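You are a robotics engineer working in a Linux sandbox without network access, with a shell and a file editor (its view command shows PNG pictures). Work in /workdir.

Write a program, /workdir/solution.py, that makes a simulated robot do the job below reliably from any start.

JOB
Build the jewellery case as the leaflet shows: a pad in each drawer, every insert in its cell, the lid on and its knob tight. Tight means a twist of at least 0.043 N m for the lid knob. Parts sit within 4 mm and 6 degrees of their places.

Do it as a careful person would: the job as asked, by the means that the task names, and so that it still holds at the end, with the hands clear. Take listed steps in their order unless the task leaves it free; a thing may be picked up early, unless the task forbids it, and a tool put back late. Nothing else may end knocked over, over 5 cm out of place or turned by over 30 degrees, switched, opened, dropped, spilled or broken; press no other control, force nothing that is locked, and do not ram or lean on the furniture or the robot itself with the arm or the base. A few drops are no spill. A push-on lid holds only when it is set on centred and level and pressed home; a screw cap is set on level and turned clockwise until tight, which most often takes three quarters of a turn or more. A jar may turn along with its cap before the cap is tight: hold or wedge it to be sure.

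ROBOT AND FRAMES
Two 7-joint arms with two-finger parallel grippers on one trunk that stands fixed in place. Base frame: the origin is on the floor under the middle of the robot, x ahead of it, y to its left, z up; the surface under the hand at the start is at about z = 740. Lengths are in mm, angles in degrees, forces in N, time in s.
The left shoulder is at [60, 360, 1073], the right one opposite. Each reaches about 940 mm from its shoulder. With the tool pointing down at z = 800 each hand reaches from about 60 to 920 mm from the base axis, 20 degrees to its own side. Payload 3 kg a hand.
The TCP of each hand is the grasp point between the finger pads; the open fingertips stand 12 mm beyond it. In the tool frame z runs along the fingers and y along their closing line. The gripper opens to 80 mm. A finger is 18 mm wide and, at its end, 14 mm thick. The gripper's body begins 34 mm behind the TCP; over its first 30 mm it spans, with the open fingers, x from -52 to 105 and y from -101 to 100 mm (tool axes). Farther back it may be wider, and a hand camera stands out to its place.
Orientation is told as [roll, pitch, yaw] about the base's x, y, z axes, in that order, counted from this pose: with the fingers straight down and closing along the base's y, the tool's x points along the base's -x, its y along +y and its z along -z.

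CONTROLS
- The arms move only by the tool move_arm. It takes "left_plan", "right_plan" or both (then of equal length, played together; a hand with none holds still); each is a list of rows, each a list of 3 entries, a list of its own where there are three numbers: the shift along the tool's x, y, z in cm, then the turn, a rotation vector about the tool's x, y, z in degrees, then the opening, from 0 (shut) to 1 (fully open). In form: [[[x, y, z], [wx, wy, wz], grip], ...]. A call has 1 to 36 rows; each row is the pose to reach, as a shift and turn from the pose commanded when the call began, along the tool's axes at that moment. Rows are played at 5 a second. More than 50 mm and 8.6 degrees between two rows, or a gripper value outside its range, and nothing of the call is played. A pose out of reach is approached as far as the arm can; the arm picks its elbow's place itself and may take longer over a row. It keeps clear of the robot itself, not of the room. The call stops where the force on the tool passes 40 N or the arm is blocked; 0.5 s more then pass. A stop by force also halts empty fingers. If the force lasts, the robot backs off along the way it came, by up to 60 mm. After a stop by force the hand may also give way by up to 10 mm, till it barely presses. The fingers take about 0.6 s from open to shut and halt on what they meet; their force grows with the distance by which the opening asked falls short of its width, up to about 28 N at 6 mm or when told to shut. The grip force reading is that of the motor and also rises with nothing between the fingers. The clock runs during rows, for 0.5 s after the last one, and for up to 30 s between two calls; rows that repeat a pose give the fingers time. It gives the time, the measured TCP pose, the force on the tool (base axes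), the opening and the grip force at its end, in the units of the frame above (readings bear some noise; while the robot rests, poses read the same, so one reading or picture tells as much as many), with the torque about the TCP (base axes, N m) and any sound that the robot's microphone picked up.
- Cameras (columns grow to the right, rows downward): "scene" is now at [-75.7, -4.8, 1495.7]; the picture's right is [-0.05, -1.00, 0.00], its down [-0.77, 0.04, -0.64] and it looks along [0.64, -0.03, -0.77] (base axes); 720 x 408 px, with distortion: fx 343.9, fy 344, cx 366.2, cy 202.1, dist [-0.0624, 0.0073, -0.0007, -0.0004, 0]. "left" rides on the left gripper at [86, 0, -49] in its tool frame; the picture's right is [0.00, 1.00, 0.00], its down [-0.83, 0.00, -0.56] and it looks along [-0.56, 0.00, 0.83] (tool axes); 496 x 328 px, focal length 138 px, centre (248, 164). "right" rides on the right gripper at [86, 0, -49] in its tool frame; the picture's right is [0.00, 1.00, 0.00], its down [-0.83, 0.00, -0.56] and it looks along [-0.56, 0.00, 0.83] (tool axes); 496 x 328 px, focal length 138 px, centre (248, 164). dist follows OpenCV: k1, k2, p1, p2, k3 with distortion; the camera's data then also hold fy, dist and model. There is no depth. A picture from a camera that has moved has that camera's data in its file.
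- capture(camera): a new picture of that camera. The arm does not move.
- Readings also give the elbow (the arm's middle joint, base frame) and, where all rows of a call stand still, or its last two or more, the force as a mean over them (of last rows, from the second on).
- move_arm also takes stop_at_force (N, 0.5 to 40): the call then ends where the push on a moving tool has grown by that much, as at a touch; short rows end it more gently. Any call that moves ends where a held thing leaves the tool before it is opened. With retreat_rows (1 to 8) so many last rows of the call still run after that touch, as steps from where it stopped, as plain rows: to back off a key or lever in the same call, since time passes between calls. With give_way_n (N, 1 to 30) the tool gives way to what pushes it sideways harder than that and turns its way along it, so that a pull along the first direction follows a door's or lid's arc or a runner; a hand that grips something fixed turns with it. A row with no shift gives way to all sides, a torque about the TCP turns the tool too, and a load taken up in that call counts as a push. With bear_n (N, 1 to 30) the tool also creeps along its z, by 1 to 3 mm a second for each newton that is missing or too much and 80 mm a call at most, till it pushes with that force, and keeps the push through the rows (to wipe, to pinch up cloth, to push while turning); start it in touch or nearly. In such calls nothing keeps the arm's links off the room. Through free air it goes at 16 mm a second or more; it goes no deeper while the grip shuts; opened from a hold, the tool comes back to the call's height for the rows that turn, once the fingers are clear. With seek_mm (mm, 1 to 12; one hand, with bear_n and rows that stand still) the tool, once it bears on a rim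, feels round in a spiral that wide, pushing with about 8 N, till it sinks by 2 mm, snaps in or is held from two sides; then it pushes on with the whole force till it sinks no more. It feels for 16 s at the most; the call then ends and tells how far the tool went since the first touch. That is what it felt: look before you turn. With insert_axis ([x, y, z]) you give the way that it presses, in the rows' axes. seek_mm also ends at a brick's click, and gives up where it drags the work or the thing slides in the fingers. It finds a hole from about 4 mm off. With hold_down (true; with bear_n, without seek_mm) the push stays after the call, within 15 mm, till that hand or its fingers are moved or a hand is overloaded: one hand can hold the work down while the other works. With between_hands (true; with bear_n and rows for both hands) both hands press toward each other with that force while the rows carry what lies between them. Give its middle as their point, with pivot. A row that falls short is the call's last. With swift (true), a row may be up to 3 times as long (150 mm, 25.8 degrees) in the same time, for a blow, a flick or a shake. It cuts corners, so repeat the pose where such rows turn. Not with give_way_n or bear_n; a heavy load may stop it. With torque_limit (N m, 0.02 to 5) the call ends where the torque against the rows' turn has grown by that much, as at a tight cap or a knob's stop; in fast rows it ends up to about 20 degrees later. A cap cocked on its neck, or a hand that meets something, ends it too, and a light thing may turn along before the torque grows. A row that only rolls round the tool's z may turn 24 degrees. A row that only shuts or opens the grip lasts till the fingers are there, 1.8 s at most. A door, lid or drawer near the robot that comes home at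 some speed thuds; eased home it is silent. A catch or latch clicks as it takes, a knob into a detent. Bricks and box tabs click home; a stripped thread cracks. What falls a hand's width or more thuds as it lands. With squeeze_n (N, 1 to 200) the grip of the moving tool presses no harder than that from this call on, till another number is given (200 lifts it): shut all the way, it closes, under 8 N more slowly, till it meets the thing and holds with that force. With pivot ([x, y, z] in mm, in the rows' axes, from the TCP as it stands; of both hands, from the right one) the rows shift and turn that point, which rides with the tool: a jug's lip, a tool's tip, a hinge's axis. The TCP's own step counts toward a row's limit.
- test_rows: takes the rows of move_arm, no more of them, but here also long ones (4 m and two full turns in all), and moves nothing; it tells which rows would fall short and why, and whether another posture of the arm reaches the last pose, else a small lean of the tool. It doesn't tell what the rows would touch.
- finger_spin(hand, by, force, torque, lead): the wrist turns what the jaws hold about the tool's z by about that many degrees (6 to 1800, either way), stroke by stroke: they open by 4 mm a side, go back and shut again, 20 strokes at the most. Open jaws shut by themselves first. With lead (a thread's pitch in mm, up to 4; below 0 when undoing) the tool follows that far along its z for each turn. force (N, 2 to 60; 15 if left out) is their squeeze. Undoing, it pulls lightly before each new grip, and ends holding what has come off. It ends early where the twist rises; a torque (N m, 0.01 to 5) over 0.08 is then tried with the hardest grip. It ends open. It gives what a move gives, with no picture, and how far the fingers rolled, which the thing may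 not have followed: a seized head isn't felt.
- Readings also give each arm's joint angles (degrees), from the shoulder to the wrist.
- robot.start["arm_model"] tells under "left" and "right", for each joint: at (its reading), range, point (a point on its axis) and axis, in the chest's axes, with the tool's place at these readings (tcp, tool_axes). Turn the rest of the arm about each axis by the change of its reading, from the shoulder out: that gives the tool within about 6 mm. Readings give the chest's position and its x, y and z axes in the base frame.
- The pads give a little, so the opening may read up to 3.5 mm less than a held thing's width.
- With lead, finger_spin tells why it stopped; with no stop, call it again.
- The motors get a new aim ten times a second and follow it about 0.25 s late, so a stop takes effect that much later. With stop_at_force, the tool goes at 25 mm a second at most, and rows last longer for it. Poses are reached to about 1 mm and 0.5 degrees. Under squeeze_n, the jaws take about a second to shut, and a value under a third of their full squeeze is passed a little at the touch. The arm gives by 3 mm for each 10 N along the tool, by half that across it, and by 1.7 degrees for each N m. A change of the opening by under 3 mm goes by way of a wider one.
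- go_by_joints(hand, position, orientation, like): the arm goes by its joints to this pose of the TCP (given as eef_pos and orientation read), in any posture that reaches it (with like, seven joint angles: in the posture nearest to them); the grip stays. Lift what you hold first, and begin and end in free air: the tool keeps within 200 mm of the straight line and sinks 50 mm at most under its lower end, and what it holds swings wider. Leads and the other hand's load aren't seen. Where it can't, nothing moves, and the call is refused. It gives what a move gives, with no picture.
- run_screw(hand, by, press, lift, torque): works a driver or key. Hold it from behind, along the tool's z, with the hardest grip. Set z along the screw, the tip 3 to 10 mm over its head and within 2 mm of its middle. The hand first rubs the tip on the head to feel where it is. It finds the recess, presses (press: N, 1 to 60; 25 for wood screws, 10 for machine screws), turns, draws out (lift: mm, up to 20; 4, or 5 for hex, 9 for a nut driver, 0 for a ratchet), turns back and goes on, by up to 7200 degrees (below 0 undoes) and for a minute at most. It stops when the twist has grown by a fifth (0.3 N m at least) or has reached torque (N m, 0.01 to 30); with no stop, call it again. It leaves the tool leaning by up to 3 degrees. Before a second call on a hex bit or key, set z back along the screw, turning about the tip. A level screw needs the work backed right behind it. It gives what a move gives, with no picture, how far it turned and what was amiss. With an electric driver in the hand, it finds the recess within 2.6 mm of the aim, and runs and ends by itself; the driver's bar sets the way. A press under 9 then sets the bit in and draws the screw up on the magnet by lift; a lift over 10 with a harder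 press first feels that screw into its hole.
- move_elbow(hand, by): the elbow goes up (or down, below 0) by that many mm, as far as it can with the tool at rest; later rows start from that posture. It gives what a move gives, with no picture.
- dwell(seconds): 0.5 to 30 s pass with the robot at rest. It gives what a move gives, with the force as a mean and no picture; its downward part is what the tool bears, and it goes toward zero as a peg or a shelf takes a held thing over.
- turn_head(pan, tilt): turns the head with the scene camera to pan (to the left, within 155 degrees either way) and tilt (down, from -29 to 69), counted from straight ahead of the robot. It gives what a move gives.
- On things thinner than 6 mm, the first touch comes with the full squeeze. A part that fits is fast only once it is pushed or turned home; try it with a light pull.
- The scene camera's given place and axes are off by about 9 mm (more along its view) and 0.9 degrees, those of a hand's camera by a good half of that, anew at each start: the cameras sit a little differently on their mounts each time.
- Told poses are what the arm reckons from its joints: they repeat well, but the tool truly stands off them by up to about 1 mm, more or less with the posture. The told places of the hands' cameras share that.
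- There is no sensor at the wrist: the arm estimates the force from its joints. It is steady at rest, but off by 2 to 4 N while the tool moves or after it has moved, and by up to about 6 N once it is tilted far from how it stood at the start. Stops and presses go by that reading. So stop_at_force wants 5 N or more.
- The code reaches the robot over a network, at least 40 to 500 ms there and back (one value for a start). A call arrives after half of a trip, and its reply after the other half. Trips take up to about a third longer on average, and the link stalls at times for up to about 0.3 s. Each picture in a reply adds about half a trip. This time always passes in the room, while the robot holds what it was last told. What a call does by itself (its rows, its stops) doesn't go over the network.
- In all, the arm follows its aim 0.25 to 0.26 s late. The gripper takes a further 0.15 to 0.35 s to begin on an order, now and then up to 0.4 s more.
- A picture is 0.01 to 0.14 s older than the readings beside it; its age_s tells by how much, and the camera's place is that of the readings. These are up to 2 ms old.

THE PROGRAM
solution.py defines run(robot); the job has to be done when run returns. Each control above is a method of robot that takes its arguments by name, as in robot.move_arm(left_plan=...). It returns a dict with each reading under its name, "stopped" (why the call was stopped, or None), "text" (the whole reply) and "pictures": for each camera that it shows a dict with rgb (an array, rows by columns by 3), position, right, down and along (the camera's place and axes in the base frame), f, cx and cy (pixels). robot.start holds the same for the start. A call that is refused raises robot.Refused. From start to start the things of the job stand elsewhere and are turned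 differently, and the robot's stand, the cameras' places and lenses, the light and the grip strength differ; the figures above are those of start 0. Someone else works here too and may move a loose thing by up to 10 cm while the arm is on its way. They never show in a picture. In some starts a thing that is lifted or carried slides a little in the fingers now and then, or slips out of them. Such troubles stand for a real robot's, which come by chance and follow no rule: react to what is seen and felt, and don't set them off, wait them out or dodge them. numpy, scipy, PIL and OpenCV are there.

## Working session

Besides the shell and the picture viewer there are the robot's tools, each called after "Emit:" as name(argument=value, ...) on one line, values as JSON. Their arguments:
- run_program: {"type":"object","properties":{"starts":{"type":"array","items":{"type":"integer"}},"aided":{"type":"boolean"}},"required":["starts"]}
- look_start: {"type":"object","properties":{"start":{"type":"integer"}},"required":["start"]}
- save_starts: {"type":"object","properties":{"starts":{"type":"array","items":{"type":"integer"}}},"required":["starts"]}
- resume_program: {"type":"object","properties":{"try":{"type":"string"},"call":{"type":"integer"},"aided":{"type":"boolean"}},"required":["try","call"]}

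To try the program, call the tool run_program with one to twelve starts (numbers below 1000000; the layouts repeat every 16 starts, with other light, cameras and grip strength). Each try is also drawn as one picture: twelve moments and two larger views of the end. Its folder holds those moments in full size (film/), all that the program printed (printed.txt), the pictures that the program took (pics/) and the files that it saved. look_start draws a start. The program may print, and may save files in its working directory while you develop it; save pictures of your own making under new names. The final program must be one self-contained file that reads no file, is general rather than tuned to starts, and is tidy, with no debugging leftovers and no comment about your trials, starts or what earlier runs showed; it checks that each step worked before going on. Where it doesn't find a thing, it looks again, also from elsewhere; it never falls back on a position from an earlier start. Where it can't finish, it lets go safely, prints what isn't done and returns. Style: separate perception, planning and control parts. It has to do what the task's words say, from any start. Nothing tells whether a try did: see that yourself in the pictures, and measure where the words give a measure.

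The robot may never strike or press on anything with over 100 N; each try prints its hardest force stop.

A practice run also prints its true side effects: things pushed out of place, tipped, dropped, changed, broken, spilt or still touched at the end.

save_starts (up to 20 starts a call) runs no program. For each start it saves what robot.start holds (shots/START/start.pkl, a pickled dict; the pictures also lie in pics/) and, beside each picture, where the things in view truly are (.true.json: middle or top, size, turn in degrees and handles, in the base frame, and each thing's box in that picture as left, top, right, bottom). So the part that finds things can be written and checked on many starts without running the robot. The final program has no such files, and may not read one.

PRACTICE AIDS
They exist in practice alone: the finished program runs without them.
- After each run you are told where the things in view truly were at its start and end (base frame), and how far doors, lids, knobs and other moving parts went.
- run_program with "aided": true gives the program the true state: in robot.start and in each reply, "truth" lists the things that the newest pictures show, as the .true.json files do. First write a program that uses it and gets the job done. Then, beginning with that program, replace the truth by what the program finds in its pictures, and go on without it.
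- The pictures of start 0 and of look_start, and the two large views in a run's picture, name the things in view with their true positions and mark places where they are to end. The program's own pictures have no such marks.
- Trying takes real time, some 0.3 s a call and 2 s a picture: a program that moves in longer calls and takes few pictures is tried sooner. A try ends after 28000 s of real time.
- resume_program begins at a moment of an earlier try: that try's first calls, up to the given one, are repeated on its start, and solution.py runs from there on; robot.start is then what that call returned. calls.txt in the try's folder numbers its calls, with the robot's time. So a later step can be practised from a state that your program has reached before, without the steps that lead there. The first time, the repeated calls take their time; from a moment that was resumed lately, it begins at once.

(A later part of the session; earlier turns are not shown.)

Emit:
run_program(starts=[124,129,130,131,132,133,134,135,136,137,138,139])

```text
start 124: the program ran to its end; ended at 1191 s after 513 calls; force stops 0; side effects: none; picture: runs/037_start124/film.png
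truly, at the start (base frame, mm): jewellery case middle [789.0, 56.0, 774.0], turned -167.0 degrees; small drawer middle [576.0, 74.0, 755.0], turned 31.0 degrees; drawer pad middle [851.0, 194.0, 748.0], turned -84.0 degrees; small drawer middle [545.0, 207.0, 755.0], turned -109.0 degrees; drawer pad middle [702.0, 215.0, 748.0], turned -93.0 degrees; small drawer middle [489.0, 356.0, 755.0], turned -166.0 degrees; drawer pad middle [767.0, 352.0, 748.0], turned -73.0 degrees; long divider middle [598.0, 451.0, 759.0], turned 5.0 degrees; short divider middle [601.0, 419.0, 759.0], turned 5.0 degrees; short divider middle [604.0, 387.0, 759.0], turned 5.0 degrees; ring roll middle [614.0, -62.0, 748.0], turned 37.0 degrees; ring roll middle [602.0, -137.0, 748.0], turned -128.0 degrees; ring roll middle [503.0, -340.0, 748.0], turned -8.0 degrees; watch pillow middle [613.0, -238.0, 753.0], turned 171.0 degrees; stud pad middle [790.0, -447.0, 748.0], turned 95.0 degrees; watch pillow middle [713.0, -333.0, 753.0], turned 76.0 degrees
truly, at the end (base frame, mm): jewellery case middle [540.0, -40.0, 774.0], turned 173.0 degrees; small drawer middle [541.0, -33.0, 759.0], turned 173.0 degrees; small drawer middle [595.0, -40.0, 759.0], turned 173.0 degrees; small drawer middle [486.0, -26.0, 759.0], turned 173.0 degrees; long divider middle [540.0, -40.0, 793.0], turned 173.0 degrees; short divider middle [566.0, -43.0, 793.0], turned -97.0 degrees; short divider middle [513.0, -36.0, 793.0], turned -97.0 degrees; ring roll middle [597.0, -5.0, 787.0], turned -7.0 degrees; ring roll middle [595.0, -21.0, 787.0], turned 173.0 degrees; ring roll middle [593.0, -37.0, 787.0], turned -7.0 degrees; watch pillow middle [485.0, -58.0, 792.0], turned 173.0 degrees;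 stud pad middle [491.0, -8.0, 787.0], turned 173.0 degrees; watch pillow middle [537.0, -64.0, 792.0], turned 174.0 degrees; stud pad middle [542.0, -14.0, 787.0], turned -7.0 degrees; window lid middle [540.0, -40.0, 809.0], turned -7.0 degrees; lid knob middle [540.0, -40.0, 824.0], turned -59.0 degrees

start 129: the program ran to its end; ended at 1210 s after 496 calls; force stops 0; side effects: none; picture: runs/037_start129/film.png
truly, at the start (base frame, mm): jewellery case middle [712.0, 83.0, 774.0], turned -131.0 degrees; small drawer middle [429.0, 2.0, 755.0], turned -179.0 degrees; drawer pad middle [550.0, 7.0, 748.0], turned 146.0 degrees; small drawer middle [463.0, 281.0, 755.0], turned -175.0 degrees; drawer pad middle [876.0, 250.0, 748.0], turned 107.0 degrees; small drawer middle [579.0, 269.0, 755.0], turned -33.0 degrees; drawer pad middle [756.0, 397.0, 748.0], turned 37.0 degrees; long divider middle [541.0, 507.0, 759.0], turned 4.0 degrees; short divider middle [543.0, 475.0, 759.0], turned 4.0 degrees; short divider middle [546.0, 443.0, 759.0], turned 4.0 degrees; ring roll middle [485.0, -230.0, 748.0], turned -90.0 degrees; ring roll middle [503.0, -353.0, 748.0], turned 85.0 degrees; ring roll middle [548.0, -123.0, 748.0], turned -117.0 degrees; watch pillow middle [482.0, 144.0, 753.0], turned -82.0 degrees; stud pad middle [551.0, -246.0, 748.0], turned -98.0 degrees; watch pillow middle [572.0, -351.0, 753.0], turned -123.0 degrees
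truly, at the end (base frame, mm): jewellery case middle [640.0, 102.0, 774.0], turned 150.0 degrees; small drawer middle [691.0, 80.0, 759.0], turned 150.0 degrees; small drawer middle [595.0, 135.0, 759.0], turned 150.0 degrees; small drawer middle [644.0, 107.0, 759.0], turned 150.0 degrees; long divider middle [640.0, 102.0, 793.0], turned -30.0 degrees; short divider middle [663.0, 89.0, 793.0], turned -119.0 degrees; short divider middle [618.0, 115.0, 793.0], turned -120.0 degrees; ring roll middle [690.0, 84.0, 787.0], turned -30.0 degrees; ring roll middle [698.0, 98.0, 787.0], turned 150.0 degrees; ring roll middle [706.0, 112.0, 787.0], turned -30.0 degrees; watch pillow middle [627.0, 81.0, 792.0], turned 150.0 degrees; stud pad middle [652.0, 124.0, 787.0], turned -30.0 degrees; watch pillow middle [582.0, 107.0, 792.0], turned -31.0 degrees; stud pad middle [607.0, 150.0, 787.0], turned -30.0 degrees; window lid middle [640.0, 102.0, 809.0], turned 151.0 degrees; lid knob middle [640.0, 102.0, 824.0], turned -178.0 degrees

start 130: the program ran to its end; ended at 1373 s after 534 calls; force stops 0; side effects: none; picture: runs/037_start130/film.png
truly, at the start (base frame, mm): jewellery case middle [752.0, 15.0, 774.0], turned 171.0 degrees; small drawer middle [496.0, 66.0, 755.0], turned 115.0 degrees; drawer pad middle [630.0, 166.0, 748.0], turned -90.0 degrees; small drawer middle [501.0, 194.0, 755.0], turned -88.0 degrees; drawer pad middle [575.0, -124.0, 748.0], turned 152.0 degrees; small drawer middle [539.0, 297.0, 755.0], turned -97.0 degrees; drawer pad middle [802.0, 175.0, 748.0], turned 140.0 degrees; long divider middle [667.0, 429.0, 759.0], turned -3.0 degrees; short divider middle [665.0, 397.0, 759.0], turned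 -3.0 degrees; short divider middle [663.0, 365.0, 759.0], turned -3.0 degrees; ring roll middle [449.0, -491.0, 748.0], turned -78.0 degrees; ring roll middle [767.0, -393.0, 748.0], turned -104.0 degrees; ring roll middle [441.0, -195.0, 748.0], turned 121.0 degrees; watch pillow middle [607.0, -427.0, 753.0], turned 170.0 degrees; stud pad middle [451.0, -35.0, 748.0], turned 33.0 degrees; watch pillow middle [547.0, -255.0, 753.0], turned -99.0 degrees
truly, at the end (base frame, mm): jewellery case middle [580.0, 39.0, 774.0], turned -91.0 degrees; small drawer middle [574.0, 39.0, 759.0], turned -91.0 degrees; small drawer middle [572.0, -17.0, 759.0], turned -91.0 degrees; small drawer middle [575.0, 94.0, 759.0], turned -91.0 degrees; long divider middle [581.0, 39.0, 793.0], turned -91.0 degrees; short divider middle [581.0, 65.0, 793.0], turned -1.0 degrees; short divider middle [580.0, 13.0, 793.0], turned -1.0 degrees; ring roll middle [556.0, 92.0, 787.0], turned 88.0 degrees; ring roll middle [572.0, 91.0, 787.0], turned 89.0 degrees; ring roll middle [541.0, 92.0, 787.0], turned -91.0 degrees; watch pillow middle [604.0, -15.0, 792.0], turned -91.0 degrees; stud pad middle [554.0, -14.0, 787.0], turned 88.0 degrees; watch pillow middle [605.0, 38.0, 792.0], turned 89.0 degrees; stud pad middle [556.0, 40.0, 787.0], turned 89.0 degrees; window lid middle [580.0, 39.0, 809.0], turned -91.0 degrees; lid knob middle [580.0, 39.0, 824.0], turned -153.0 degrees

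start 131: the program ran to its end; ended at 1232 s after 540 calls; force stops 0; side effects: none; picture: runs/037_start131/film.png
truly, at the start (base frame, mm): jewellery case middle [695.0, -9.0, 774.0], turned -147.0 degrees; small drawer middle [485.0, 4.0, 755.0], turned -92.0 degrees; drawer pad middle [715.0, 158.0, 748.0], turned -100.0 degrees; small drawer middle [482.0, 223.0, 755.0], turned -90.0 degrees; drawer pad middle [622.0, 285.0, 748.0], turned -35.0 degrees; small drawer middle [467.0, 91.0, 755.0], turned 107.0 degrees; drawer pad middle [448.0, 398.0, 748.0], turned 21.0 degrees; long divider middle [594.0, 478.0, 759.0], turned 4.0 degrees; short divider middle [596.0, 447.0, 759.0], turned 4.0 degrees; short divider middle [598.0, 415.0, 759.0], turned 4.0 degrees; ring roll middle [409.0, -243.0, 748.0], turned -54.0 degrees; ring roll middle [438.0, -323.0, 748.0], turned -118.0 degrees; ring roll middle [757.0, -459.0, 748.0], turned 161.0 degrees; watch pillow middle [421.0, -101.0, 753.0], turned 152.0 degrees; stud pad middle [586.0, -396.0, 748.0], turned 148.0 degrees; watch pillow middle [455.0, -430.0, 753.0], turned -29.0 degrees
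truly, at the end (base frame, mm): jewellery case middle [559.0, 20.0, 774.0], turned -112.0 degrees; small drawer middle [574.0, 74.0, 759.0], turned -112.0 degrees; small drawer middle [532.0, -29.0, 759.0], turned -112.0 degrees; small drawer middle [553.0, 23.0, 759.0], turned -112.0 degrees; long divider middle [560.0, 20.0, 793.0], turned -112.0 degrees; short divider middle [569.0, 45.0, 793.0], turned -22.0 degrees; short divider middle [550.0, -5.0, 793.0], turned -22.0 degrees; ring roll middle [570.0, 73.0, 787.0], turned 68.0 degrees; ring roll middle [541.0, 85.0, 787.0], turned 68.0 degrees; ring roll middle [555.0, 79.0, 787.0], turned -112.0 degrees; watch pillow middle [583.0, 10.0, 792.0], turned -112.0 degrees; stud pad middle [536.0, 29.0, 787.0], turned 68.0 degrees; watch pillow middle [562.0, -38.0, 792.0], turned 68.0 degrees; stud pad middle [517.0, -20.0, 787.0], turned 69.0 degrees; window lid middle [559.0, 20.0, 809.0], turned -112.0 degrees; lid knob middle [559.0, 20.0, 824.0], turned 114.0 degrees

start 132: the program ran to its end; ended at 1391 s after 556 calls; force stops 0; side effects: none; picture: runs/037_start132/film.png
truly, at the start (base frame, mm): jewellery case middle [707.0, -215.0, 774.0], turned -1.0 degrees; small drawer middle [507.0, -24.0, 755.0], turned -89.0 degrees; drawer pad middle [759.0, -15.0, 748.0], turned -172.0 degrees; small drawer middle [651.0, -87.0, 755.0], turned -91.0 degrees; drawer pad middle [635.0, 77.0, 748.0], turned 172.0 degrees; small drawer middle [478.0, 251.0, 755.0], turned -104.0 degrees; drawer pad middle [818.0, 169.0, 748.0], turned -9.0 degrees; long divider middle [633.0, 336.0, 759.0], turned 2.0 degrees; short divider middle [634.0, 304.0, 759.0], turned 2.0 degrees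; short divider middle [635.0, 272.0, 759.0], turned 2.0 degrees; ring roll middle [697.0, -606.0, 748.0], turned -133.0 degrees; ring roll middle [693.0, -382.0, 748.0], turned 30.0 degrees; ring roll middle [567.0, -187.0, 748.0], turned 1.0 degrees; watch pillow middle [466.0, -255.0, 753.0], turned -138.0 degrees; stud pad middle [598.0, -404.0, 748.0], turned 49.0 degrees; watch pillow middle [524.0, -132.0, 753.0], turned 89.0 degrees
truly, at the end (base frame, mm): jewellery case middle [482.0, 121.0, 774.0], turned 84.0 degrees; long divider middle [482.0, 121.0, 793.0], turned -96.0 degrees; short divider middle [479.0, 95.0, 793.0], turned 175.0 degrees; short divider middle [485.0, 147.0, 793.0], turned 174.0 degrees; ring roll middle [501.0, 67.0, 787.0], turned -96.0 degrees; ring roll middle [518.0, 65.0, 787.0], turned 85.0 degrees; watch pillow middle [462.0, 176.0, 792.0], turned -95.0 degrees; stud pad middle [506.0, 119.0, 787.0], turned 85.0 degrees; watch pillow middle [456.0, 123.0, 792.0], turned 84.0 degrees; stud pad middle [512.0, 171.0, 787.0], turned -96.0 degrees; window lid middle [482.0, 121.0, 809.0], turned -95.0 degrees; lid knob middle [482.0, 121.0, 824.0], turned 65.0 degrees; ring box lid middle [611.0, 653.0, 750.0], turned 7.0 degrees; ring box lid middle [609.0, 745.0, 750.0], turned -99.0 degrees; earring box lid middle [731.0, 652.0, 748.0], turned 86.0 degrees; yellow t-shirt middle [559.0, -788.0, 773.0], its own corners (two of the hem, then the upper outer ends) [[539.0, -837.0, 746.0], [545.0, -771.0, 745.0], [539.0, -703.0, 745.0], [597.0, -854.0, 745.0]], the middle of its top edge [574.0, -733.0, 765.0], 20% lying open

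start 133: the program ran to its end; ended at 1168 s after 494 calls; force stops 0; side effects: none; picture: runs/037_start133/film.png
truly, at the start (base frame, mm): jewellery case middle [768.0, 106.0, 774.0], turned 85.0 degrees; small drawer middle [622.0, 205.0, 755.0], turned 72.0 degrees; drawer pad middle [699.0, 403.0, 748.0], turned 44.0 degrees; small drawer middle [493.0, 295.0, 755.0], turned -92.0 degrees; drawer pad middle [754.0, 275.0, 748.0], turned 133.0 degrees; small drawer middle [533.0, 371.0, 755.0], turned -86.0 degrees; drawer pad middle [598.0, 50.0, 748.0], turned 111.0 degrees; long divider middle [520.0, 527.0, 759.0], turned 9.0 degrees; short divider middle [525.0, 496.0, 759.0], turned 9.0 degrees; short divider middle [530.0, 464.0, 759.0], turned 9.0 degrees; ring roll middle [518.0, -250.0, 748.0], turned 162.0 degrees; ring roll middle [804.0, -367.0, 748.0], turned 136.0 degrees; ring roll middle [553.0, -70.0, 748.0], turned -113.0 degrees; watch pillow middle [463.0, 112.0, 753.0], turned 49.0 degrees; stud pad middle [481.0, -96.0, 748.0], turned -39.0 degrees; watch pillow middle [491.0, -176.0, 753.0], turned -168.0 degrees
truly, at the end (base frame, mm): jewellery case middle [601.0, -22.0, 774.0], turned 154.0 degrees; small drawer middle [604.0, -16.0, 759.0], turned 154.0 degrees; small drawer middle [653.0, -40.0, 759.0], turned 154.0 degrees; small drawer middle [554.0, 8.0, 759.0], turned 154.0 degrees; long divider middle [602.0, -22.0, 793.0], turned 154.0 degrees; short divider middle [625.0, -33.0, 793.0], turned -116.0 degrees; short divider middle [578.0, -11.0, 793.0], turned -116.0 degrees; ring roll middle [667.0, -9.0, 787.0], turned 154.0 degrees; ring roll middle [659.0, -23.0, 787.0], turned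 154.0 degrees; ring roll middle [652.0, -37.0, 787.0], turned -26.0 degrees; watch pillow middle [543.0, -21.0, 792.0], turned -25.0 degrees; stud pad middle [565.0, 23.0, 787.0], turned -26.0 degrees; watch pillow middle [591.0, -45.0, 792.0], turned 153.0 degrees; stud pad middle [612.0, 1.0, 787.0], turned -27.0 degrees; window lid middle [601.0, -22.0, 809.0], turned 154.0 degrees; lid knob middle [601.0, -22.0, 824.0], turned -32.0 degrees

start 134: the program ran to its end; ended at 1111 s after 474 calls; force stops 0; side effects: none; picture: runs/037_start134/film.png
truly, at the start (base frame, mm): jewellery case middle [446.0, -12.0, 774.0], turned 106.0 degrees; small drawer middle [431.0, 162.0, 755.0], turned -113.0 degrees; drawer pad middle [711.0, 87.0, 748.0], turned -172.0 degrees; small drawer middle [488.0, 280.0, 755.0], turned -129.0 degrees; drawer pad middle [606.0, -8.0, 748.0], turned -26.0 degrees; small drawer middle [364.0, 306.0, 755.0], turned -179.0 degrees; drawer pad middle [617.0, 228.0, 748.0], turned 35.0 degrees; long divider middle [477.0, 460.0, 759.0], turned 4.0 degrees; short divider middle [480.0, 428.0, 759.0], turned 4.0 degrees; short divider middle [482.0, 397.0, 759.0], turned 4.0 degrees; ring roll middle [393.0, -412.0, 748.0], turned 84.0 degrees; ring roll middle [639.0, -435.0, 748.0], turned -38.0 degrees; ring roll middle [342.0, -295.0, 748.0], turned -150.0 degrees; watch pillow middle [464.0, -215.0, 753.0], turned -133.0 degrees; stud pad middle [704.0, -14.0, 748.0], turned 80.0 degrees; watch pillow middle [376.0, -211.0, 753.0], turned 127.0 degrees
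truly, at the end (base frame, mm): jewellery case middle [445.0, -13.0, 774.0], turned 98.0 degrees; long divider middle [445.0, -13.0, 793.0], turned -82.0 degrees; short divider middle [449.0, -39.0, 793.0], turned -172.0 degrees; short divider middle [441.0, 13.0, 793.0], turned -172.0 degrees; ring roll middle [462.0, -64.0, 787.0], turned 99.0 degrees; ring roll middle [478.0, -62.0, 787.0], turned -82.0 degrees; ring roll middle [493.0, -59.0, 787.0], turned -82.0 degrees; watch pillow middle [421.0, -17.0, 792.0], turned -82.0 degrees; stud pad middle [462.0, 42.0, 787.0], turned 98.0 degrees; watch pillow middle [413.0, 35.0, 792.0], turned -82.0 degrees; stud pad middle [470.0, -10.0, 787.0], turned 98.0 degrees; window lid middle [445.0, -13.0, 809.0], turned -82.0 degrees; lid knob middle [445.0, -13.0, 824.0], turned -61.0 degrees; yellow t-shirt middle [669.0, -642.0, 773.0], its own corners (two of the hem, then the upper outer ends) [[689.0, -593.0, 746.0], [683.0, -659.0, 745.0], [689.0, -727.0, 745.0], [631.0, -576.0, 745.0]], the middle of its top edge [654.0, -697.0, 765.0], 20% lying open; carton tray middle [564.0, -640.0, 775.0], turned -90.0 degrees; yellow t-shirt middle [459.0, -638.0, 773.0], its own corners (two of the hem, then the upper outer ends) [[439.0, -687.0, 746.0], [445.0, -621.0, 745.0], [439.0, -553.0, 745.0], [497.0, -704.0, 745.0]], the middle of its top edge [474.0, -583.0, 765.0], 20% lying open

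start 135: the program ran to its end; ended at 1224 s after 524 calls; force stops 0; side effects: none; picture: runs/037_start135/film.png
truly, at the start (base frame, mm): jewellery case middle [664.0, -50.0, 774.0], turned -179.0 degrees; small drawer middle [666.0, 68.0, 755.0], turned 94.0 degrees; drawer pad middle [821.0, -60.0, 748.0], turned 54.0 degrees; small drawer middle [564.0, 209.0, 755.0], turned 172.0 degrees; drawer pad middle [814.0, 110.0, 748.0], turned -167.0 degrees; small drawer middle [691.0, 220.0, 755.0], turned 0.0 degrees; drawer pad middle [854.0, 298.0, 748.0], turned -124.0 degrees; long divider middle [695.0, 411.0, 759.0], turned 27.0 degrees; short divider middle [710.0, 383.0, 759.0], turned 27.0 degrees; short divider middle [725.0, 354.0, 759.0], turned 27.0 degrees; ring roll middle [583.0, -483.0, 748.0], turned -69.0 degrees; ring roll middle [648.0, -146.0, 748.0], turned 92.0 degrees; ring roll middle [674.0, -444.0, 748.0], turned -29.0 degrees; watch pillow middle [560.0, -258.0, 753.0], turned 107.0 degrees; stud pad middle [594.0, -170.0, 748.0], turned 97.0 degrees; watch pillow middle [567.0, -389.0, 753.0], turned -97.0 degrees
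truly, at the end (base frame, mm): jewellery case middle [558.0, 60.0, 774.0], turned 7.0 degrees; long divider middle [559.0, 60.0, 793.0], turned 7.0 degrees; short divider middle [532.0, 57.0, 793.0], turned -83.0 degrees; short divider middle [585.0, 64.0, 793.0], turned -83.0 degrees; ring roll middle [510.0, 29.0, 787.0], turned -173.0 degrees; ring roll middle [511.0, 13.0, 787.0], turned 7.0 degrees; ring roll middle [508.0, 44.0, 787.0], turned 6.0 degrees; watch pillow middle [555.0, 86.0, 792.0], turned -173.0 degrees; stud pad middle [562.0, 36.0, 787.0], turned 6.0 degrees; watch pillow middle [608.0, 91.0, 792.0], turned -173.0 degrees; stud pad middle [614.0, 42.0, 787.0], turned 7.0 degrees; window lid middle [558.0, 60.0, 809.0], turned 7.0 degrees; lid knob middle [558.0, 60.0, 824.0], turned -7.0 degrees; yellow t-shirt middle [610.0, -688.0, 773.0], its own corners (two of the hem, then the upper outer ends) [[590.0, -736.0, 746.0], [595.0, -671.0, 745.0], [589.0, -603.0, 745.0], [647.0, -753.0, 745.0]], the middle of its top edge [624.0, -633.0, 765.0], 20% lying open; carton tray middle [714.0, -690.0, 775.0], turned -90.0 degrees; ring box lid middle [661.0, 753.0, 750.0], turned 7.0 degrees

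start 136: the program ran to its end; ended at 1222 s after 515 calls; force stops 0; side effects: none; picture: runs/037_start136/film.png
truly, at the start (base frame, mm): jewellery case middle [522.0, -72.0, 774.0], turned 97.0 degrees; small drawer middle [433.0, 156.0, 755.0], turned 135.0 degrees; drawer pad middle [736.0, -66.0, 748.0], turned -177.0 degrees; small drawer middle [800.0, 221.0, 755.0], turned 95.0 degrees; drawer pad middle [571.0, 151.0, 748.0], turned 29.0 degrees; small drawer middle [398.0, 3.0, 755.0], turned 178.0 degrees; drawer pad middle [690.0, 57.0, 748.0], turned 138.0 degrees; long divider middle [567.0, 359.0, 759.0], turned -3.0 degrees; short divider middle [565.0, 327.0, 759.0], turned -3.0 degrees; short divider middle [563.0, 295.0, 759.0], turned -3.0 degrees; ring roll middle [630.0, -555.0, 748.0], turned 61.0 degrees; ring roll middle [440.0, -410.0, 748.0], turned -20.0 degrees; ring roll middle [670.0, -403.0, 748.0], turned -20.0 degrees; watch pillow middle [419.0, -230.0, 753.0], turned 89.0 degrees; stud pad middle [648.0, -131.0, 748.0], turned -73.0 degrees; watch pillow middle [532.0, -452.0, 753.0], turned 56.0 degrees
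truly, at the end (base frame, mm): jewellery case middle [539.0, -64.0, 774.0], turned -142.0 degrees; small drawer middle [579.0, -25.0, 759.0], turned -142.0 degrees; small drawer middle [491.0, -93.0, 759.0], turned -142.0 degrees; small drawer middle [535.0, -59.0, 759.0], turned -142.0 degrees; long divider middle [539.0, -65.0, 793.0], turned -142.0 degrees; short divider middle [560.0, -49.0, 793.0], turned -52.0 degrees; short divider middle [518.0, -81.0, 793.0], turned -52.0 degrees; ring roll middle [565.0, -12.0, 787.0], turned -142.0 degrees; ring roll middle [574.0, -25.0, 787.0], turned 37.0 degrees; ring roll middle [555.0, 0.0, 787.0], turned 38.0 degrees; watch pillow middle [554.0, -84.0, 792.0], turned 38.0 degrees; stud pad middle [482.0, -77.0, 787.0], turned -143.0 degrees; watch pillow middle [513.0, -116.0, 792.0], turned 38.0 degrees; stud pad middle [524.0, -45.0, 787.0], turned -142.0 degrees; window lid middle [539.0, -64.0, 809.0], turned -142.0 degrees; lid knob middle [539.0, -64.0, 824.0], turned -72.0 degrees

start 137: the program ran to its end; ended at 1192 s after 503 calls; force stops 0; side effects: none; picture: runs/037_start137/film.png
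truly, at the start (base frame, mm): jewellery case middle [729.0, -62.0, 774.0], turned -82.0 degrees; small drawer middle [564.0, -113.0, 755.0], turned 90.0 degrees; drawer pad middle [773.0, 89.0, 748.0], turned -87.0 degrees; small drawer middle [531.0, 102.0, 755.0], turned -139.0 degrees; drawer pad middle [745.0, 200.0, 748.0], turned 141.0 degrees; small drawer middle [482.0, 234.0, 755.0], turned -80.0 degrees; drawer pad middle [744.0, 311.0, 748.0], turned -82.0 degrees; long divider middle [496.0, 413.0, 759.0], turned 6.0 degrees; short divider middle [499.0, 381.0, 759.0], turned 6.0 degrees; short divider middle [502.0, 349.0, 759.0], turned 6.0 degrees; ring roll middle [488.0, -358.0, 748.0], turned -91.0 degrees; ring roll middle [687.0, -512.0, 748.0], turned -44.0 degrees; ring roll middle [646.0, -406.0, 748.0], turned -60.0 degrees; watch pillow middle [463.0, -9.0, 753.0], turned 169.0 degrees; stud pad middle [640.0, -202.0, 748.0], turned -109.0 degrees; watch pillow middle [608.0, -288.0, 753.0], turned -36.0 degrees
truly, at the end (base frame, mm): jewellery case middle [498.0, -39.0, 774.0], turned 1.0 degrees; long divider middle [498.0, -39.0, 793.0], turned 1.0 degrees; short divider middle [471.0, -39.0, 793.0], turned -89.0 degrees; short divider middle [524.0, -39.0, 793.0], turned -89.0 degrees; ring roll middle [445.0, -49.0, 787.0], turned 1.0 degrees; ring roll middle [446.0, -65.0, 787.0], turned 1.0 degrees; ring roll middle [446.0, -81.0, 787.0], turned 1.0 degrees; watch pillow middle [498.0, -14.0, 792.0], turned 1.0 degrees; stud pad middle [551.0, -64.0, 787.0], turned -179.0 degrees; watch pillow middle [551.0, -14.0, 792.0], turned 1.0 degrees; stud pad middle [498.0, -64.0, 787.0], turned -179.0 degrees; window lid middle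 [498.0, -39.0, 809.0], turned -179.0 degrees; lid knob middle [498.0, -39.0, 824.0], turned 64.0 degrees; yellow t-shirt middle [560.0, -688.0, 773.0], its own corners (two of the hem, then the upper outer ends) [[540.0, -737.0, 746.0], [545.0, -671.0, 745.0], [539.0, -603.0, 745.0], [597.0, -754.0, 745.0]], the middle of its top edge [574.0, -633.0, 765.0], 20% lying open; carton tray middle [664.0, -690.0, 775.0], turned -90.0 degrees; ring box lid middle [611.0, 753.0, 750.0], turned 7.0 degrees

start 138: the program ran to its end; ended at 1371 s after 606 calls; force stops 1, the hardest at 52 N; side effects: none; picture: runs/037_start138/film.png
truly, at the start (base frame, mm): jewellery case middle [732.0, -2.0, 774.0], turned -115.0 degrees; small drawer middle [532.0, 120.0, 755.0], turned 174.0 degrees; drawer pad middle [640.0, 159.0, 748.0], turned -86.0 degrees; small drawer middle [498.0, 267.0, 755.0], turned -99.0 degrees; drawer pad middle [669.0, 237.0, 748.0], turned 81.0 degrees; small drawer middle [463.0, 398.0, 755.0], turned -18.0 degrees; drawer pad middle [832.0, 339.0, 748.0], turned 125.0 degrees; long divider middle [601.0, 479.0, 759.0], turned -7.0 degrees; short divider middle [597.0, 448.0, 759.0], turned -7.0 degrees; short divider middle [593.0, 416.0, 759.0], turned -7.0 degrees; ring roll middle [562.0, -22.0, 748.0], turned -115.0 degrees; ring roll middle [478.0, -218.0, 748.0], turned 20.0 degrees; ring roll middle [465.0, -133.0, 748.0], turned -78.0 degrees; watch pillow middle [565.0, -105.0, 753.0], turned -128.0 degrees; stud pad middle [553.0, -270.0, 748.0], turned -50.0 degrees; watch pillow middle [659.0, -325.0, 753.0], turned -73.0 degrees
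truly, at the end (base frame, mm): jewellery case middle [590.0, -92.0, 774.0], turned -111.0 degrees; small drawer middle [582.0, -88.0, 759.0], turned -111.0 degrees; drawer pad middle [566.0, -142.0, 754.0], turned 69.0 degrees; small drawer middle [561.0, -140.0, 759.0], turned -111.0 degrees; drawer pad middle [605.0, -37.0, 754.0], turned -110.0 degrees; small drawer middle [600.0, -36.0, 759.0], turned -110.0 degrees; drawer pad middle [586.0, -90.0, 754.0], turned -111.0 degrees; long divider middle [591.0, -92.0, 793.0], turned 70.0 degrees; short divider middle [600.0, -67.0, 793.0], turned -21.0 degrees; short divider middle [581.0, -117.0, 793.0], turned -21.0 degrees; ring roll middle [599.0, -40.0, 787.0], turned 70.0 degrees; ring roll middle [585.0, -34.0, 787.0], turned -111.0 degrees; ring roll middle [570.0, -29.0, 787.0], turned 70.0 degrees; watch pillow middle [614.0, -101.0, 792.0], turned -111.0 degrees; stud pad middle [567.0, -83.0, 787.0], turned 70.0 degrees; watch pillow middle [596.0, -151.0, 792.0], turned 69.0 degrees

start 139: the program ran to its end; ended at 1225 s after 537 calls; force stops 0; side effects: none; picture: runs/037_start139/film.png
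truly, at the start (base frame, mm): jewellery case middle [653.0, -131.0, 774.0], turned -165.0 degrees; small drawer middle [493.0, 16.0, 755.0], turned -89.0 degrees; drawer pad middle [628.0, 46.0, 748.0], turned -80.0 degrees; small drawer middle [481.0, 106.0, 755.0], turned -87.0 degrees; drawer pad middle [729.0, 38.0, 748.0], turned -177.0 degrees; small drawer middle [428.0, 181.0, 755.0], turned -94.0 degrees; drawer pad middle [751.0, 211.0, 748.0], turned 3.0 degrees; long divider middle [551.0, 317.0, 759.0], turned -8.0 degrees; short divider middle [546.0, 285.0, 759.0], turned -8.0 degrees; short divider middle [542.0, 254.0, 759.0], turned -8.0 degrees; ring roll middle [430.0, -433.0, 748.0], turned 121.0 degrees; ring roll middle [568.0, -487.0, 748.0], turned -128.0 degrees; ring roll middle [700.0, -566.0, 748.0], turned -168.0 degrees; watch pillow middle [432.0, -268.0, 753.0], turned 76.0 degrees; stud pad middle [511.0, -296.0, 748.0], turned -76.0 degrees; watch pillow middle [522.0, -583.0, 753.0], turned 42.0 degrees
truly, at the end (base frame, mm): jewellery case middle [640.0, -118.0, 774.0], turned -92.0 degrees; small drawer middle [633.0, -118.0, 759.0], turned -92.0 degrees; small drawer middle [631.0, -173.0, 759.0], turned -92.0 degrees; small drawer middle [635.0, -63.0, 759.0], turned -92.0 degrees; long divider middle [640.0, -118.0, 793.0], turned -92.0 degrees; short divider middle [641.0, -92.0, 793.0], turned -2.0 degrees; short divider middle [639.0, -145.0, 793.0], turned -2.0 degrees; ring roll middle [632.0, -64.0, 787.0], turned 88.0 degrees; ring roll middle [616.0, -64.0, 787.0], turned 88.0 degrees; watch pillow middle [665.0, -119.0, 792.0], turned 88.0 degrees; stud pad middle [615.0, -117.0, 787.0], turned 88.0 degrees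; watch pillow middle [663.0, -172.0, 792.0], turned 88.0 degrees; stud pad middle [613.0, -170.0, 787.0], turned -92.0 degrees; window lid middle [640.0, -118.0, 809.0], turned 88.0 degrees; lid knob middle [640.0, -118.0, 824.0], turned 7.0 degrees; ring box lid middle [561.0, 653.0, 750.0], turned 7.0 degrees
```

```bash
cd /workdir && ./sm.sh 037; ls runs | tail -15; grep -n -E "LIMIT|SETBACK|spin" runs/037_start138/log.txt | head -30
```

```text
== 037_start124 31 grips

== 037_start129 28 grips

== 037_start130 30 grips
 <416 pick failed>
== 037_start131 31 grips
 <78 pick failed> <247 STOPPED stopped in row 1 (left hand): th>
== 037_start132 31 grips
 <417 pick failed> <464 travel failed (6.26,0.49) (54.10,32.60,->
== 037_start133 29 grips

== 037_start134 27 grips

== 037_start135 32 grips

== 037_start136 29 grips

== 037_start137 29 grips
 <182 STOPPED stopped in row 1 (right hand): t>
== 037_start138 32 grips
 <248 STOPPED stopped in row 15 (left hand): t> <248 travel failed (77.52,13.12) (8.10,22.70,> <248 SETBACK the left arm didn't get there> <278 STOPPED stopped in row 17 (left hand): t>
 279 REAL long divider: <374 STOPPED stopped in row 8 (left hand): it>
== 037_start139 29 grips
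 <225 SETBACK something is in the drawer's way>
036_start126
036_start127
036_start128
037_start124
037_start129
037_start130
037_start131
037_start132
037_start133
037_start134
037_start135
037_start136
037_start137
037_start138
037_start139
214:[248 497] LIMIT move_arm (left_plan) stopped in row 15 (left hand): the force on the tool passed its limit at 52 N (the readings are from after the stop); the commanded pose is now the measured one ((-1.40,1.00,-2.00),(2.90,-2.30,-2.20)) ((8.10,22.70,27.00,132.90,-21.70,27.80,-50.50),(-29.70,13.60,4.20,113.10,-1.20,53.50,-82.20)) ((473.90,44.70,828.80),(599.70,-620.30,990.00)) ((242.00,295.90,1335.90),(196.90,-430.80,1360.80))
216:[248 497] SETBACK the left arm didn't get there
236:[279 572] SETBACK the long divider slipped out of the fingers
502:[593 1251] spin [590.  -91.2 831.2] None (stops so far: 1, the hardest at 52 N,fingers rolled: 360.0,strokes: 3)
503:[595 1281] spin [590.6 -90.7 832.1] None (stops so far: 1, the hardest at 52 N,fingers rolled: 360.0,strokes: 3)
504:[597 1310] spin [589.6 -91.4 831.5] None (stops so far: 1, the hardest at 52 N,fingers rolled: 360.0,strokes: 3)
505:[599 1348] spin [590.6 -91.9 831.5] the twist at the wrist rose to the torque asked for (stops so far: 1, the hardest at 52 N,fingers rolled: 316.0,strokes: 4,stopped: the twist at the wrist rose to the torque asked for)
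506:[601 1362] spin [590.4 -91.6 832.2] the twist at the wrist rose to the torque asked for (stops so far: 1, the hardest at 52 N,fingers rolled: 2.0,strokes: 2,stopped: the twist at the wrist rose to the torque asked for)
```

```bash
cd /workdir && ls runs/037_start138; sed -n 190,260p runs/037_start138/log.txt | cut -c1-330; cat runs/037_start138/printed.txt | tail -20
```

```text
calls.txt
film
film.png
log.txt
look000.pkl
look001.pkl
look002.pkl
look003.pkl
look004.pkl
look005.pkl
look006.pkl
look007.pkl
look008.pkl
look009.pkl
look010.after
look010.pkl
look011.after
look011.pkl
look012.after
look012.pkl
look013.after
look013.pkl
look014.after
look014.pkl
look015.after
look015.pkl
look016.after
look016.pkl
look017.after
look017.pkl
look018.after
look018.pkl
look019.after
look019.pkl
look020.after
look020.pkl
look021.after
look021.pkl
look022.after
look022.pkl
look023.after
look023.pkl
look024.after
look024.pkl
look025.after
look025.pkl
look026.after
look026.pkl
look027.after
look027.pkl
look028.after
look028.pkl
look029.after
look029.pkl
look030.after
look030.pkl
look031.after
look031.pkl
look032.after
look032.pkl
look033.after
look033.pkl
look034.after
look034.pkl
look035.after
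look035.pkl
look036.after
look036.pkl
look037.after
look037.pkl
look038.after
look038.pkl
look039.after
look039.pkl
look040.after
look040.pkl
look041.after
look041.pkl
look042.after
look042.pkl
look043.pkl
look044.pkl
look045.pkl
look046.pkl
look047.pkl
look048.pkl
look049.pkl
look050.pkl
look051.pkl
look052.pkl
look053.pkl
look054.pkl
look055.pkl
look056.pkl
look057.pkl
look058.pkl
look059.after
look059.pkl
look060.pkl
look061.pkl
look062.pkl
look063.pkl
look064.pkl
look065.pkl
look066.pkl
look067.pkl
look068.after
look068.pkl
look069.after
look069.pkl
look070.after
look070.pkl
look071.after
look071.pkl
look072.after
look072.pkl
look073.after
look073.pkl
look074.after
look074.pkl
look075.after
look075.pkl
look076.after
look076.pkl
look077.after
look077.pkl
look078.after
look078.pkl
look079.after
look079.pkl
look080.after
look080.pkl
look081.after
look081.pkl
look082.after
look082.pkl
look083.after
look083.pkl
look084.after
look084.pkl
look085.after
look085.pkl
look086.after
look086.pkl
look087.after
look087.pkl
look088.after
look088.pkl
look089.after
look089.pkl
look090.after
look090.pkl
look091.after
look091.pkl
look092.after
look092.pkl
look093.after
look093.pkl
look094.after
look094.pkl
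look095.after
look095.pkl
look096.after
look096.pkl
look097.after
look097.pkl
look098.after
look098.pkl
look099.after
look099.pkl
look100.after
look100.pkl
look101.after
look101.pkl
look102.after
look102.pkl
look103.after
look103.pkl
look104.after
look104.pkl
look105.after
look105.pkl
pics
printed.txt
solution.py
state109.pkl
state118.pkl
state131.pkl
state147.pkl
state156.pkl
state172.pkl
state188.pkl
state197.pkl
state213.pkl
state229.pkl
state23.pkl
state247.pkl
state248.pkl
state253.pkl
state279.pkl
state306.pkl
state33.pkl
state356.pkl
state379.pkl
state400.pkl
state423.pkl
state43.pkl
state443.pkl
state453.pkl
state472.pkl
state491.pkl
state510.pkl
state52.pkl
state529.pkl
state533.pkl
state557.pkl
state576.pkl
state605.pkl
state72.pkl
state89.pkl
[229 441] JOINTS left (25,27,15,112,-10,41,3)
[229 441] standing case 0.91 [ 0.06  0.57 -0.    0.    0.    0.21] v39
[229 441] out -1.00
[229 441] CHECKPOINT
[229 441] fill the long divider (0.00,left,[601.43 478.57 745.  ])
[231 445] JOINTS left (12,34,30,105,-24,46,-78)
[231 445] standing case 0.84 [-0.03  0.5  -0.    0.   -0.    0.22] v40
[233 450] JOINTS left (-11,27,0,116,0,36,-17)
[233 450] measure rack 0.74 [ 0.02  0.28  0.    0.   -0.    0.45] v41
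[233 450] measure long divider 1.00 [ 0.   -0.17  0.    0.02  0.   -0.14] v41
[235 454] feel [ -0.09  -0.5  -21.6 ] [ -0.1  -0.8 -21.5] [-1.6 -0.6  1.7] False
[236 455] grip long divider 1.80 2.40 35.10
[239 464] JOINTS left (8,38,30,103,-26,45,-81)
[239 464] measure case 0.97 [ 0.35  2.03 -0.   -0.   -0.    0.99] v42
[240 466] arrive [0.73 0.32 0.11]
[241 468] arrive [1.31 0.31 0.79]
[242 469] arrive [0.52 0.93 0.48]
[243 471] arrive [0.41 0.91 0.38]
[244 473] arrive [0.43 0.14 0.76]
[245 476] feel [ -0.   -0.  -43.8] [  0.4  -0.3 -15.9] [-0.9 -0.1 -0.5] True
[246 493] seek [582.1 -26.5 825.7] [ 1.  -4.1  6.3] (left joints allow a turn about the tool's z of: [140.0, -250.0],the left tool went since the first touch: [-1.7, -1.9, -2.0])
[247 494] short 22.40
[247 494] CHECKPOINT
[248 497] STOPPED stopped in row 15 (left hand): the force on the tool passed its limit at 52 N (the readings are from after the stop); the commanded pose is now the measured one
[248 497] LIMIT move_arm (left_plan) stopped in row 15 (left hand): the force on the tool passed its limit at 52 N (the readings are from after the stop); the commanded pose is now the measured one ((-1.40,1.00,-2.00),(2.90,-2.30,-2.20)) ((8.10,22.70,27.00,132.90,-21.70,27.80,-50.50),(-29.70,13.60,4.20,113.10,-1.20,53.50,-82.20)
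[248 497] travel failed (77.52,13.12) (8.10,22.70,27.00,132.90,-21.70,27.80,-50.50) (left joints allow a turn about the tool's z of: [180.0, -220.0],stops so far: 1, the hardest at 52 N,stopped in row 15 (left hand): the force on the tool passed its limit at 52 N (the readings are from after the stop); the commanded pose is now 
[248 497] SETBACK the left arm didn't get there
[248 497] CHECKPOINT
[251 507] feel [  0.51   0.35 -25.8 ] [  1.4   0.9 -20.6] [ 0.3  1.1 -0.5] True
[253 509] CHECKPOINT
[256 512] JOINTS left (36,-1,-2,142,-1,39,77)
[258 517] JOINTS left (31,5,0,132,0,42,-40)
[260 520] JOINTS left (26,-4,-3,145,-1,39,-48)
[262 525] JOINTS left (25,7,0,130,-1,42,-160)
[262 525] fallen 161.92 0.98 ([495.5  116.94 741.2 ],90.00)
[264 534] JOINTS left (30,13,-1,136,0,29,-159)
[266 538] JOINTS left (51,19,-16,128,9,33,-46)
[268 540] JOINTS left (48,12,-18,138,7,29,-50)
[270 545] JOINTS left (68,15,-36,137,17,30,58)
[270 545] fallen 214.70 0.98 ([495.17 116.78 741.2 ],90.00)
[273 560] arrive [0.19 0.78 0.69]
[274 561] arrive [0.3  0.48 0.2 ]
[275 563] feel [ -0.    0.  -14.6] [ 0.4 -0.5 -9.9] [ 0.5 -2.  -2.7] True
[276 565] grip long divider 27.60 28.00 6.10
[278 570] STOPPED stopped in row 17 (left hand): the held thing left the tool; the commanded pose is now the measured one
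[279 572] DROPPED long divider [517.16 -53.18 827.07] 0.00
[279 572] SETBACK the long divider slipped out of the fingers
[279 572] CHECKPOINT
[282 578] JOINTS left (32,30,8,95,-5,54,-158)
[284 583] JOINTS left (51,27,-7,99,4,53,-45)
[286 585] JOINTS left (49,16,-11,116,5,47,-51)
[288 590] JOINTS left (68,21,-24,112,11,49,67)
[288 590] fallen 35.80 0.56 ([515.67 -38.92 750.78],39.48)
[290 599] JOINTS left (63,26,-22,115,15,40,60)
[292 604] JOINTS left (46,31,-1,104,1,44,-42)
[294 606] JOINTS left (42,24,-2,116,1,39,-46)
[296 610] JOINTS left (23,27,18,113,-12,41,-151)
[296 610] fallen 48.62 0.92 ([519.82 -39.47 741.2 ],90.00)
[296 610] options 0 ()
[296 610] room long divider (ring roll,1.52,right,[ 550. -355.])
[299 625] JOINTS right (8,16,18,134,-9,30,22)
[299 625] standing ring roll 1.00 [ 0.14 -0.16  0.    0.   -0.   -0.64] v59
[299 625] search case ([590.83 -92.33 740.  ])
[301 629] feel [  0.64  -0.01 -19.2 ] [  0.5  -0.3 -19.1] [ 2.1 -2.1 -1.6] False
[302 630] grip ring roll 47.70 48.10 35.00
[304 637] feel [ -0.3   -0.02 -12.3 ] [  0.   -0.2 -12.1] [ 0.5 -2.4 -1.7] False
[306 639] CHECKPOINT
[309 643] JOINTS right (28,9,12,127,-2,43,77)
[311 648] JOINTS right (15,18,23,116,-9,47,-35)
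[313 651] JOINTS right (8,7,22,131,-3,42,-46)
[315 656] JOINTS right (0,23,34,112,-16,49,-150)
```

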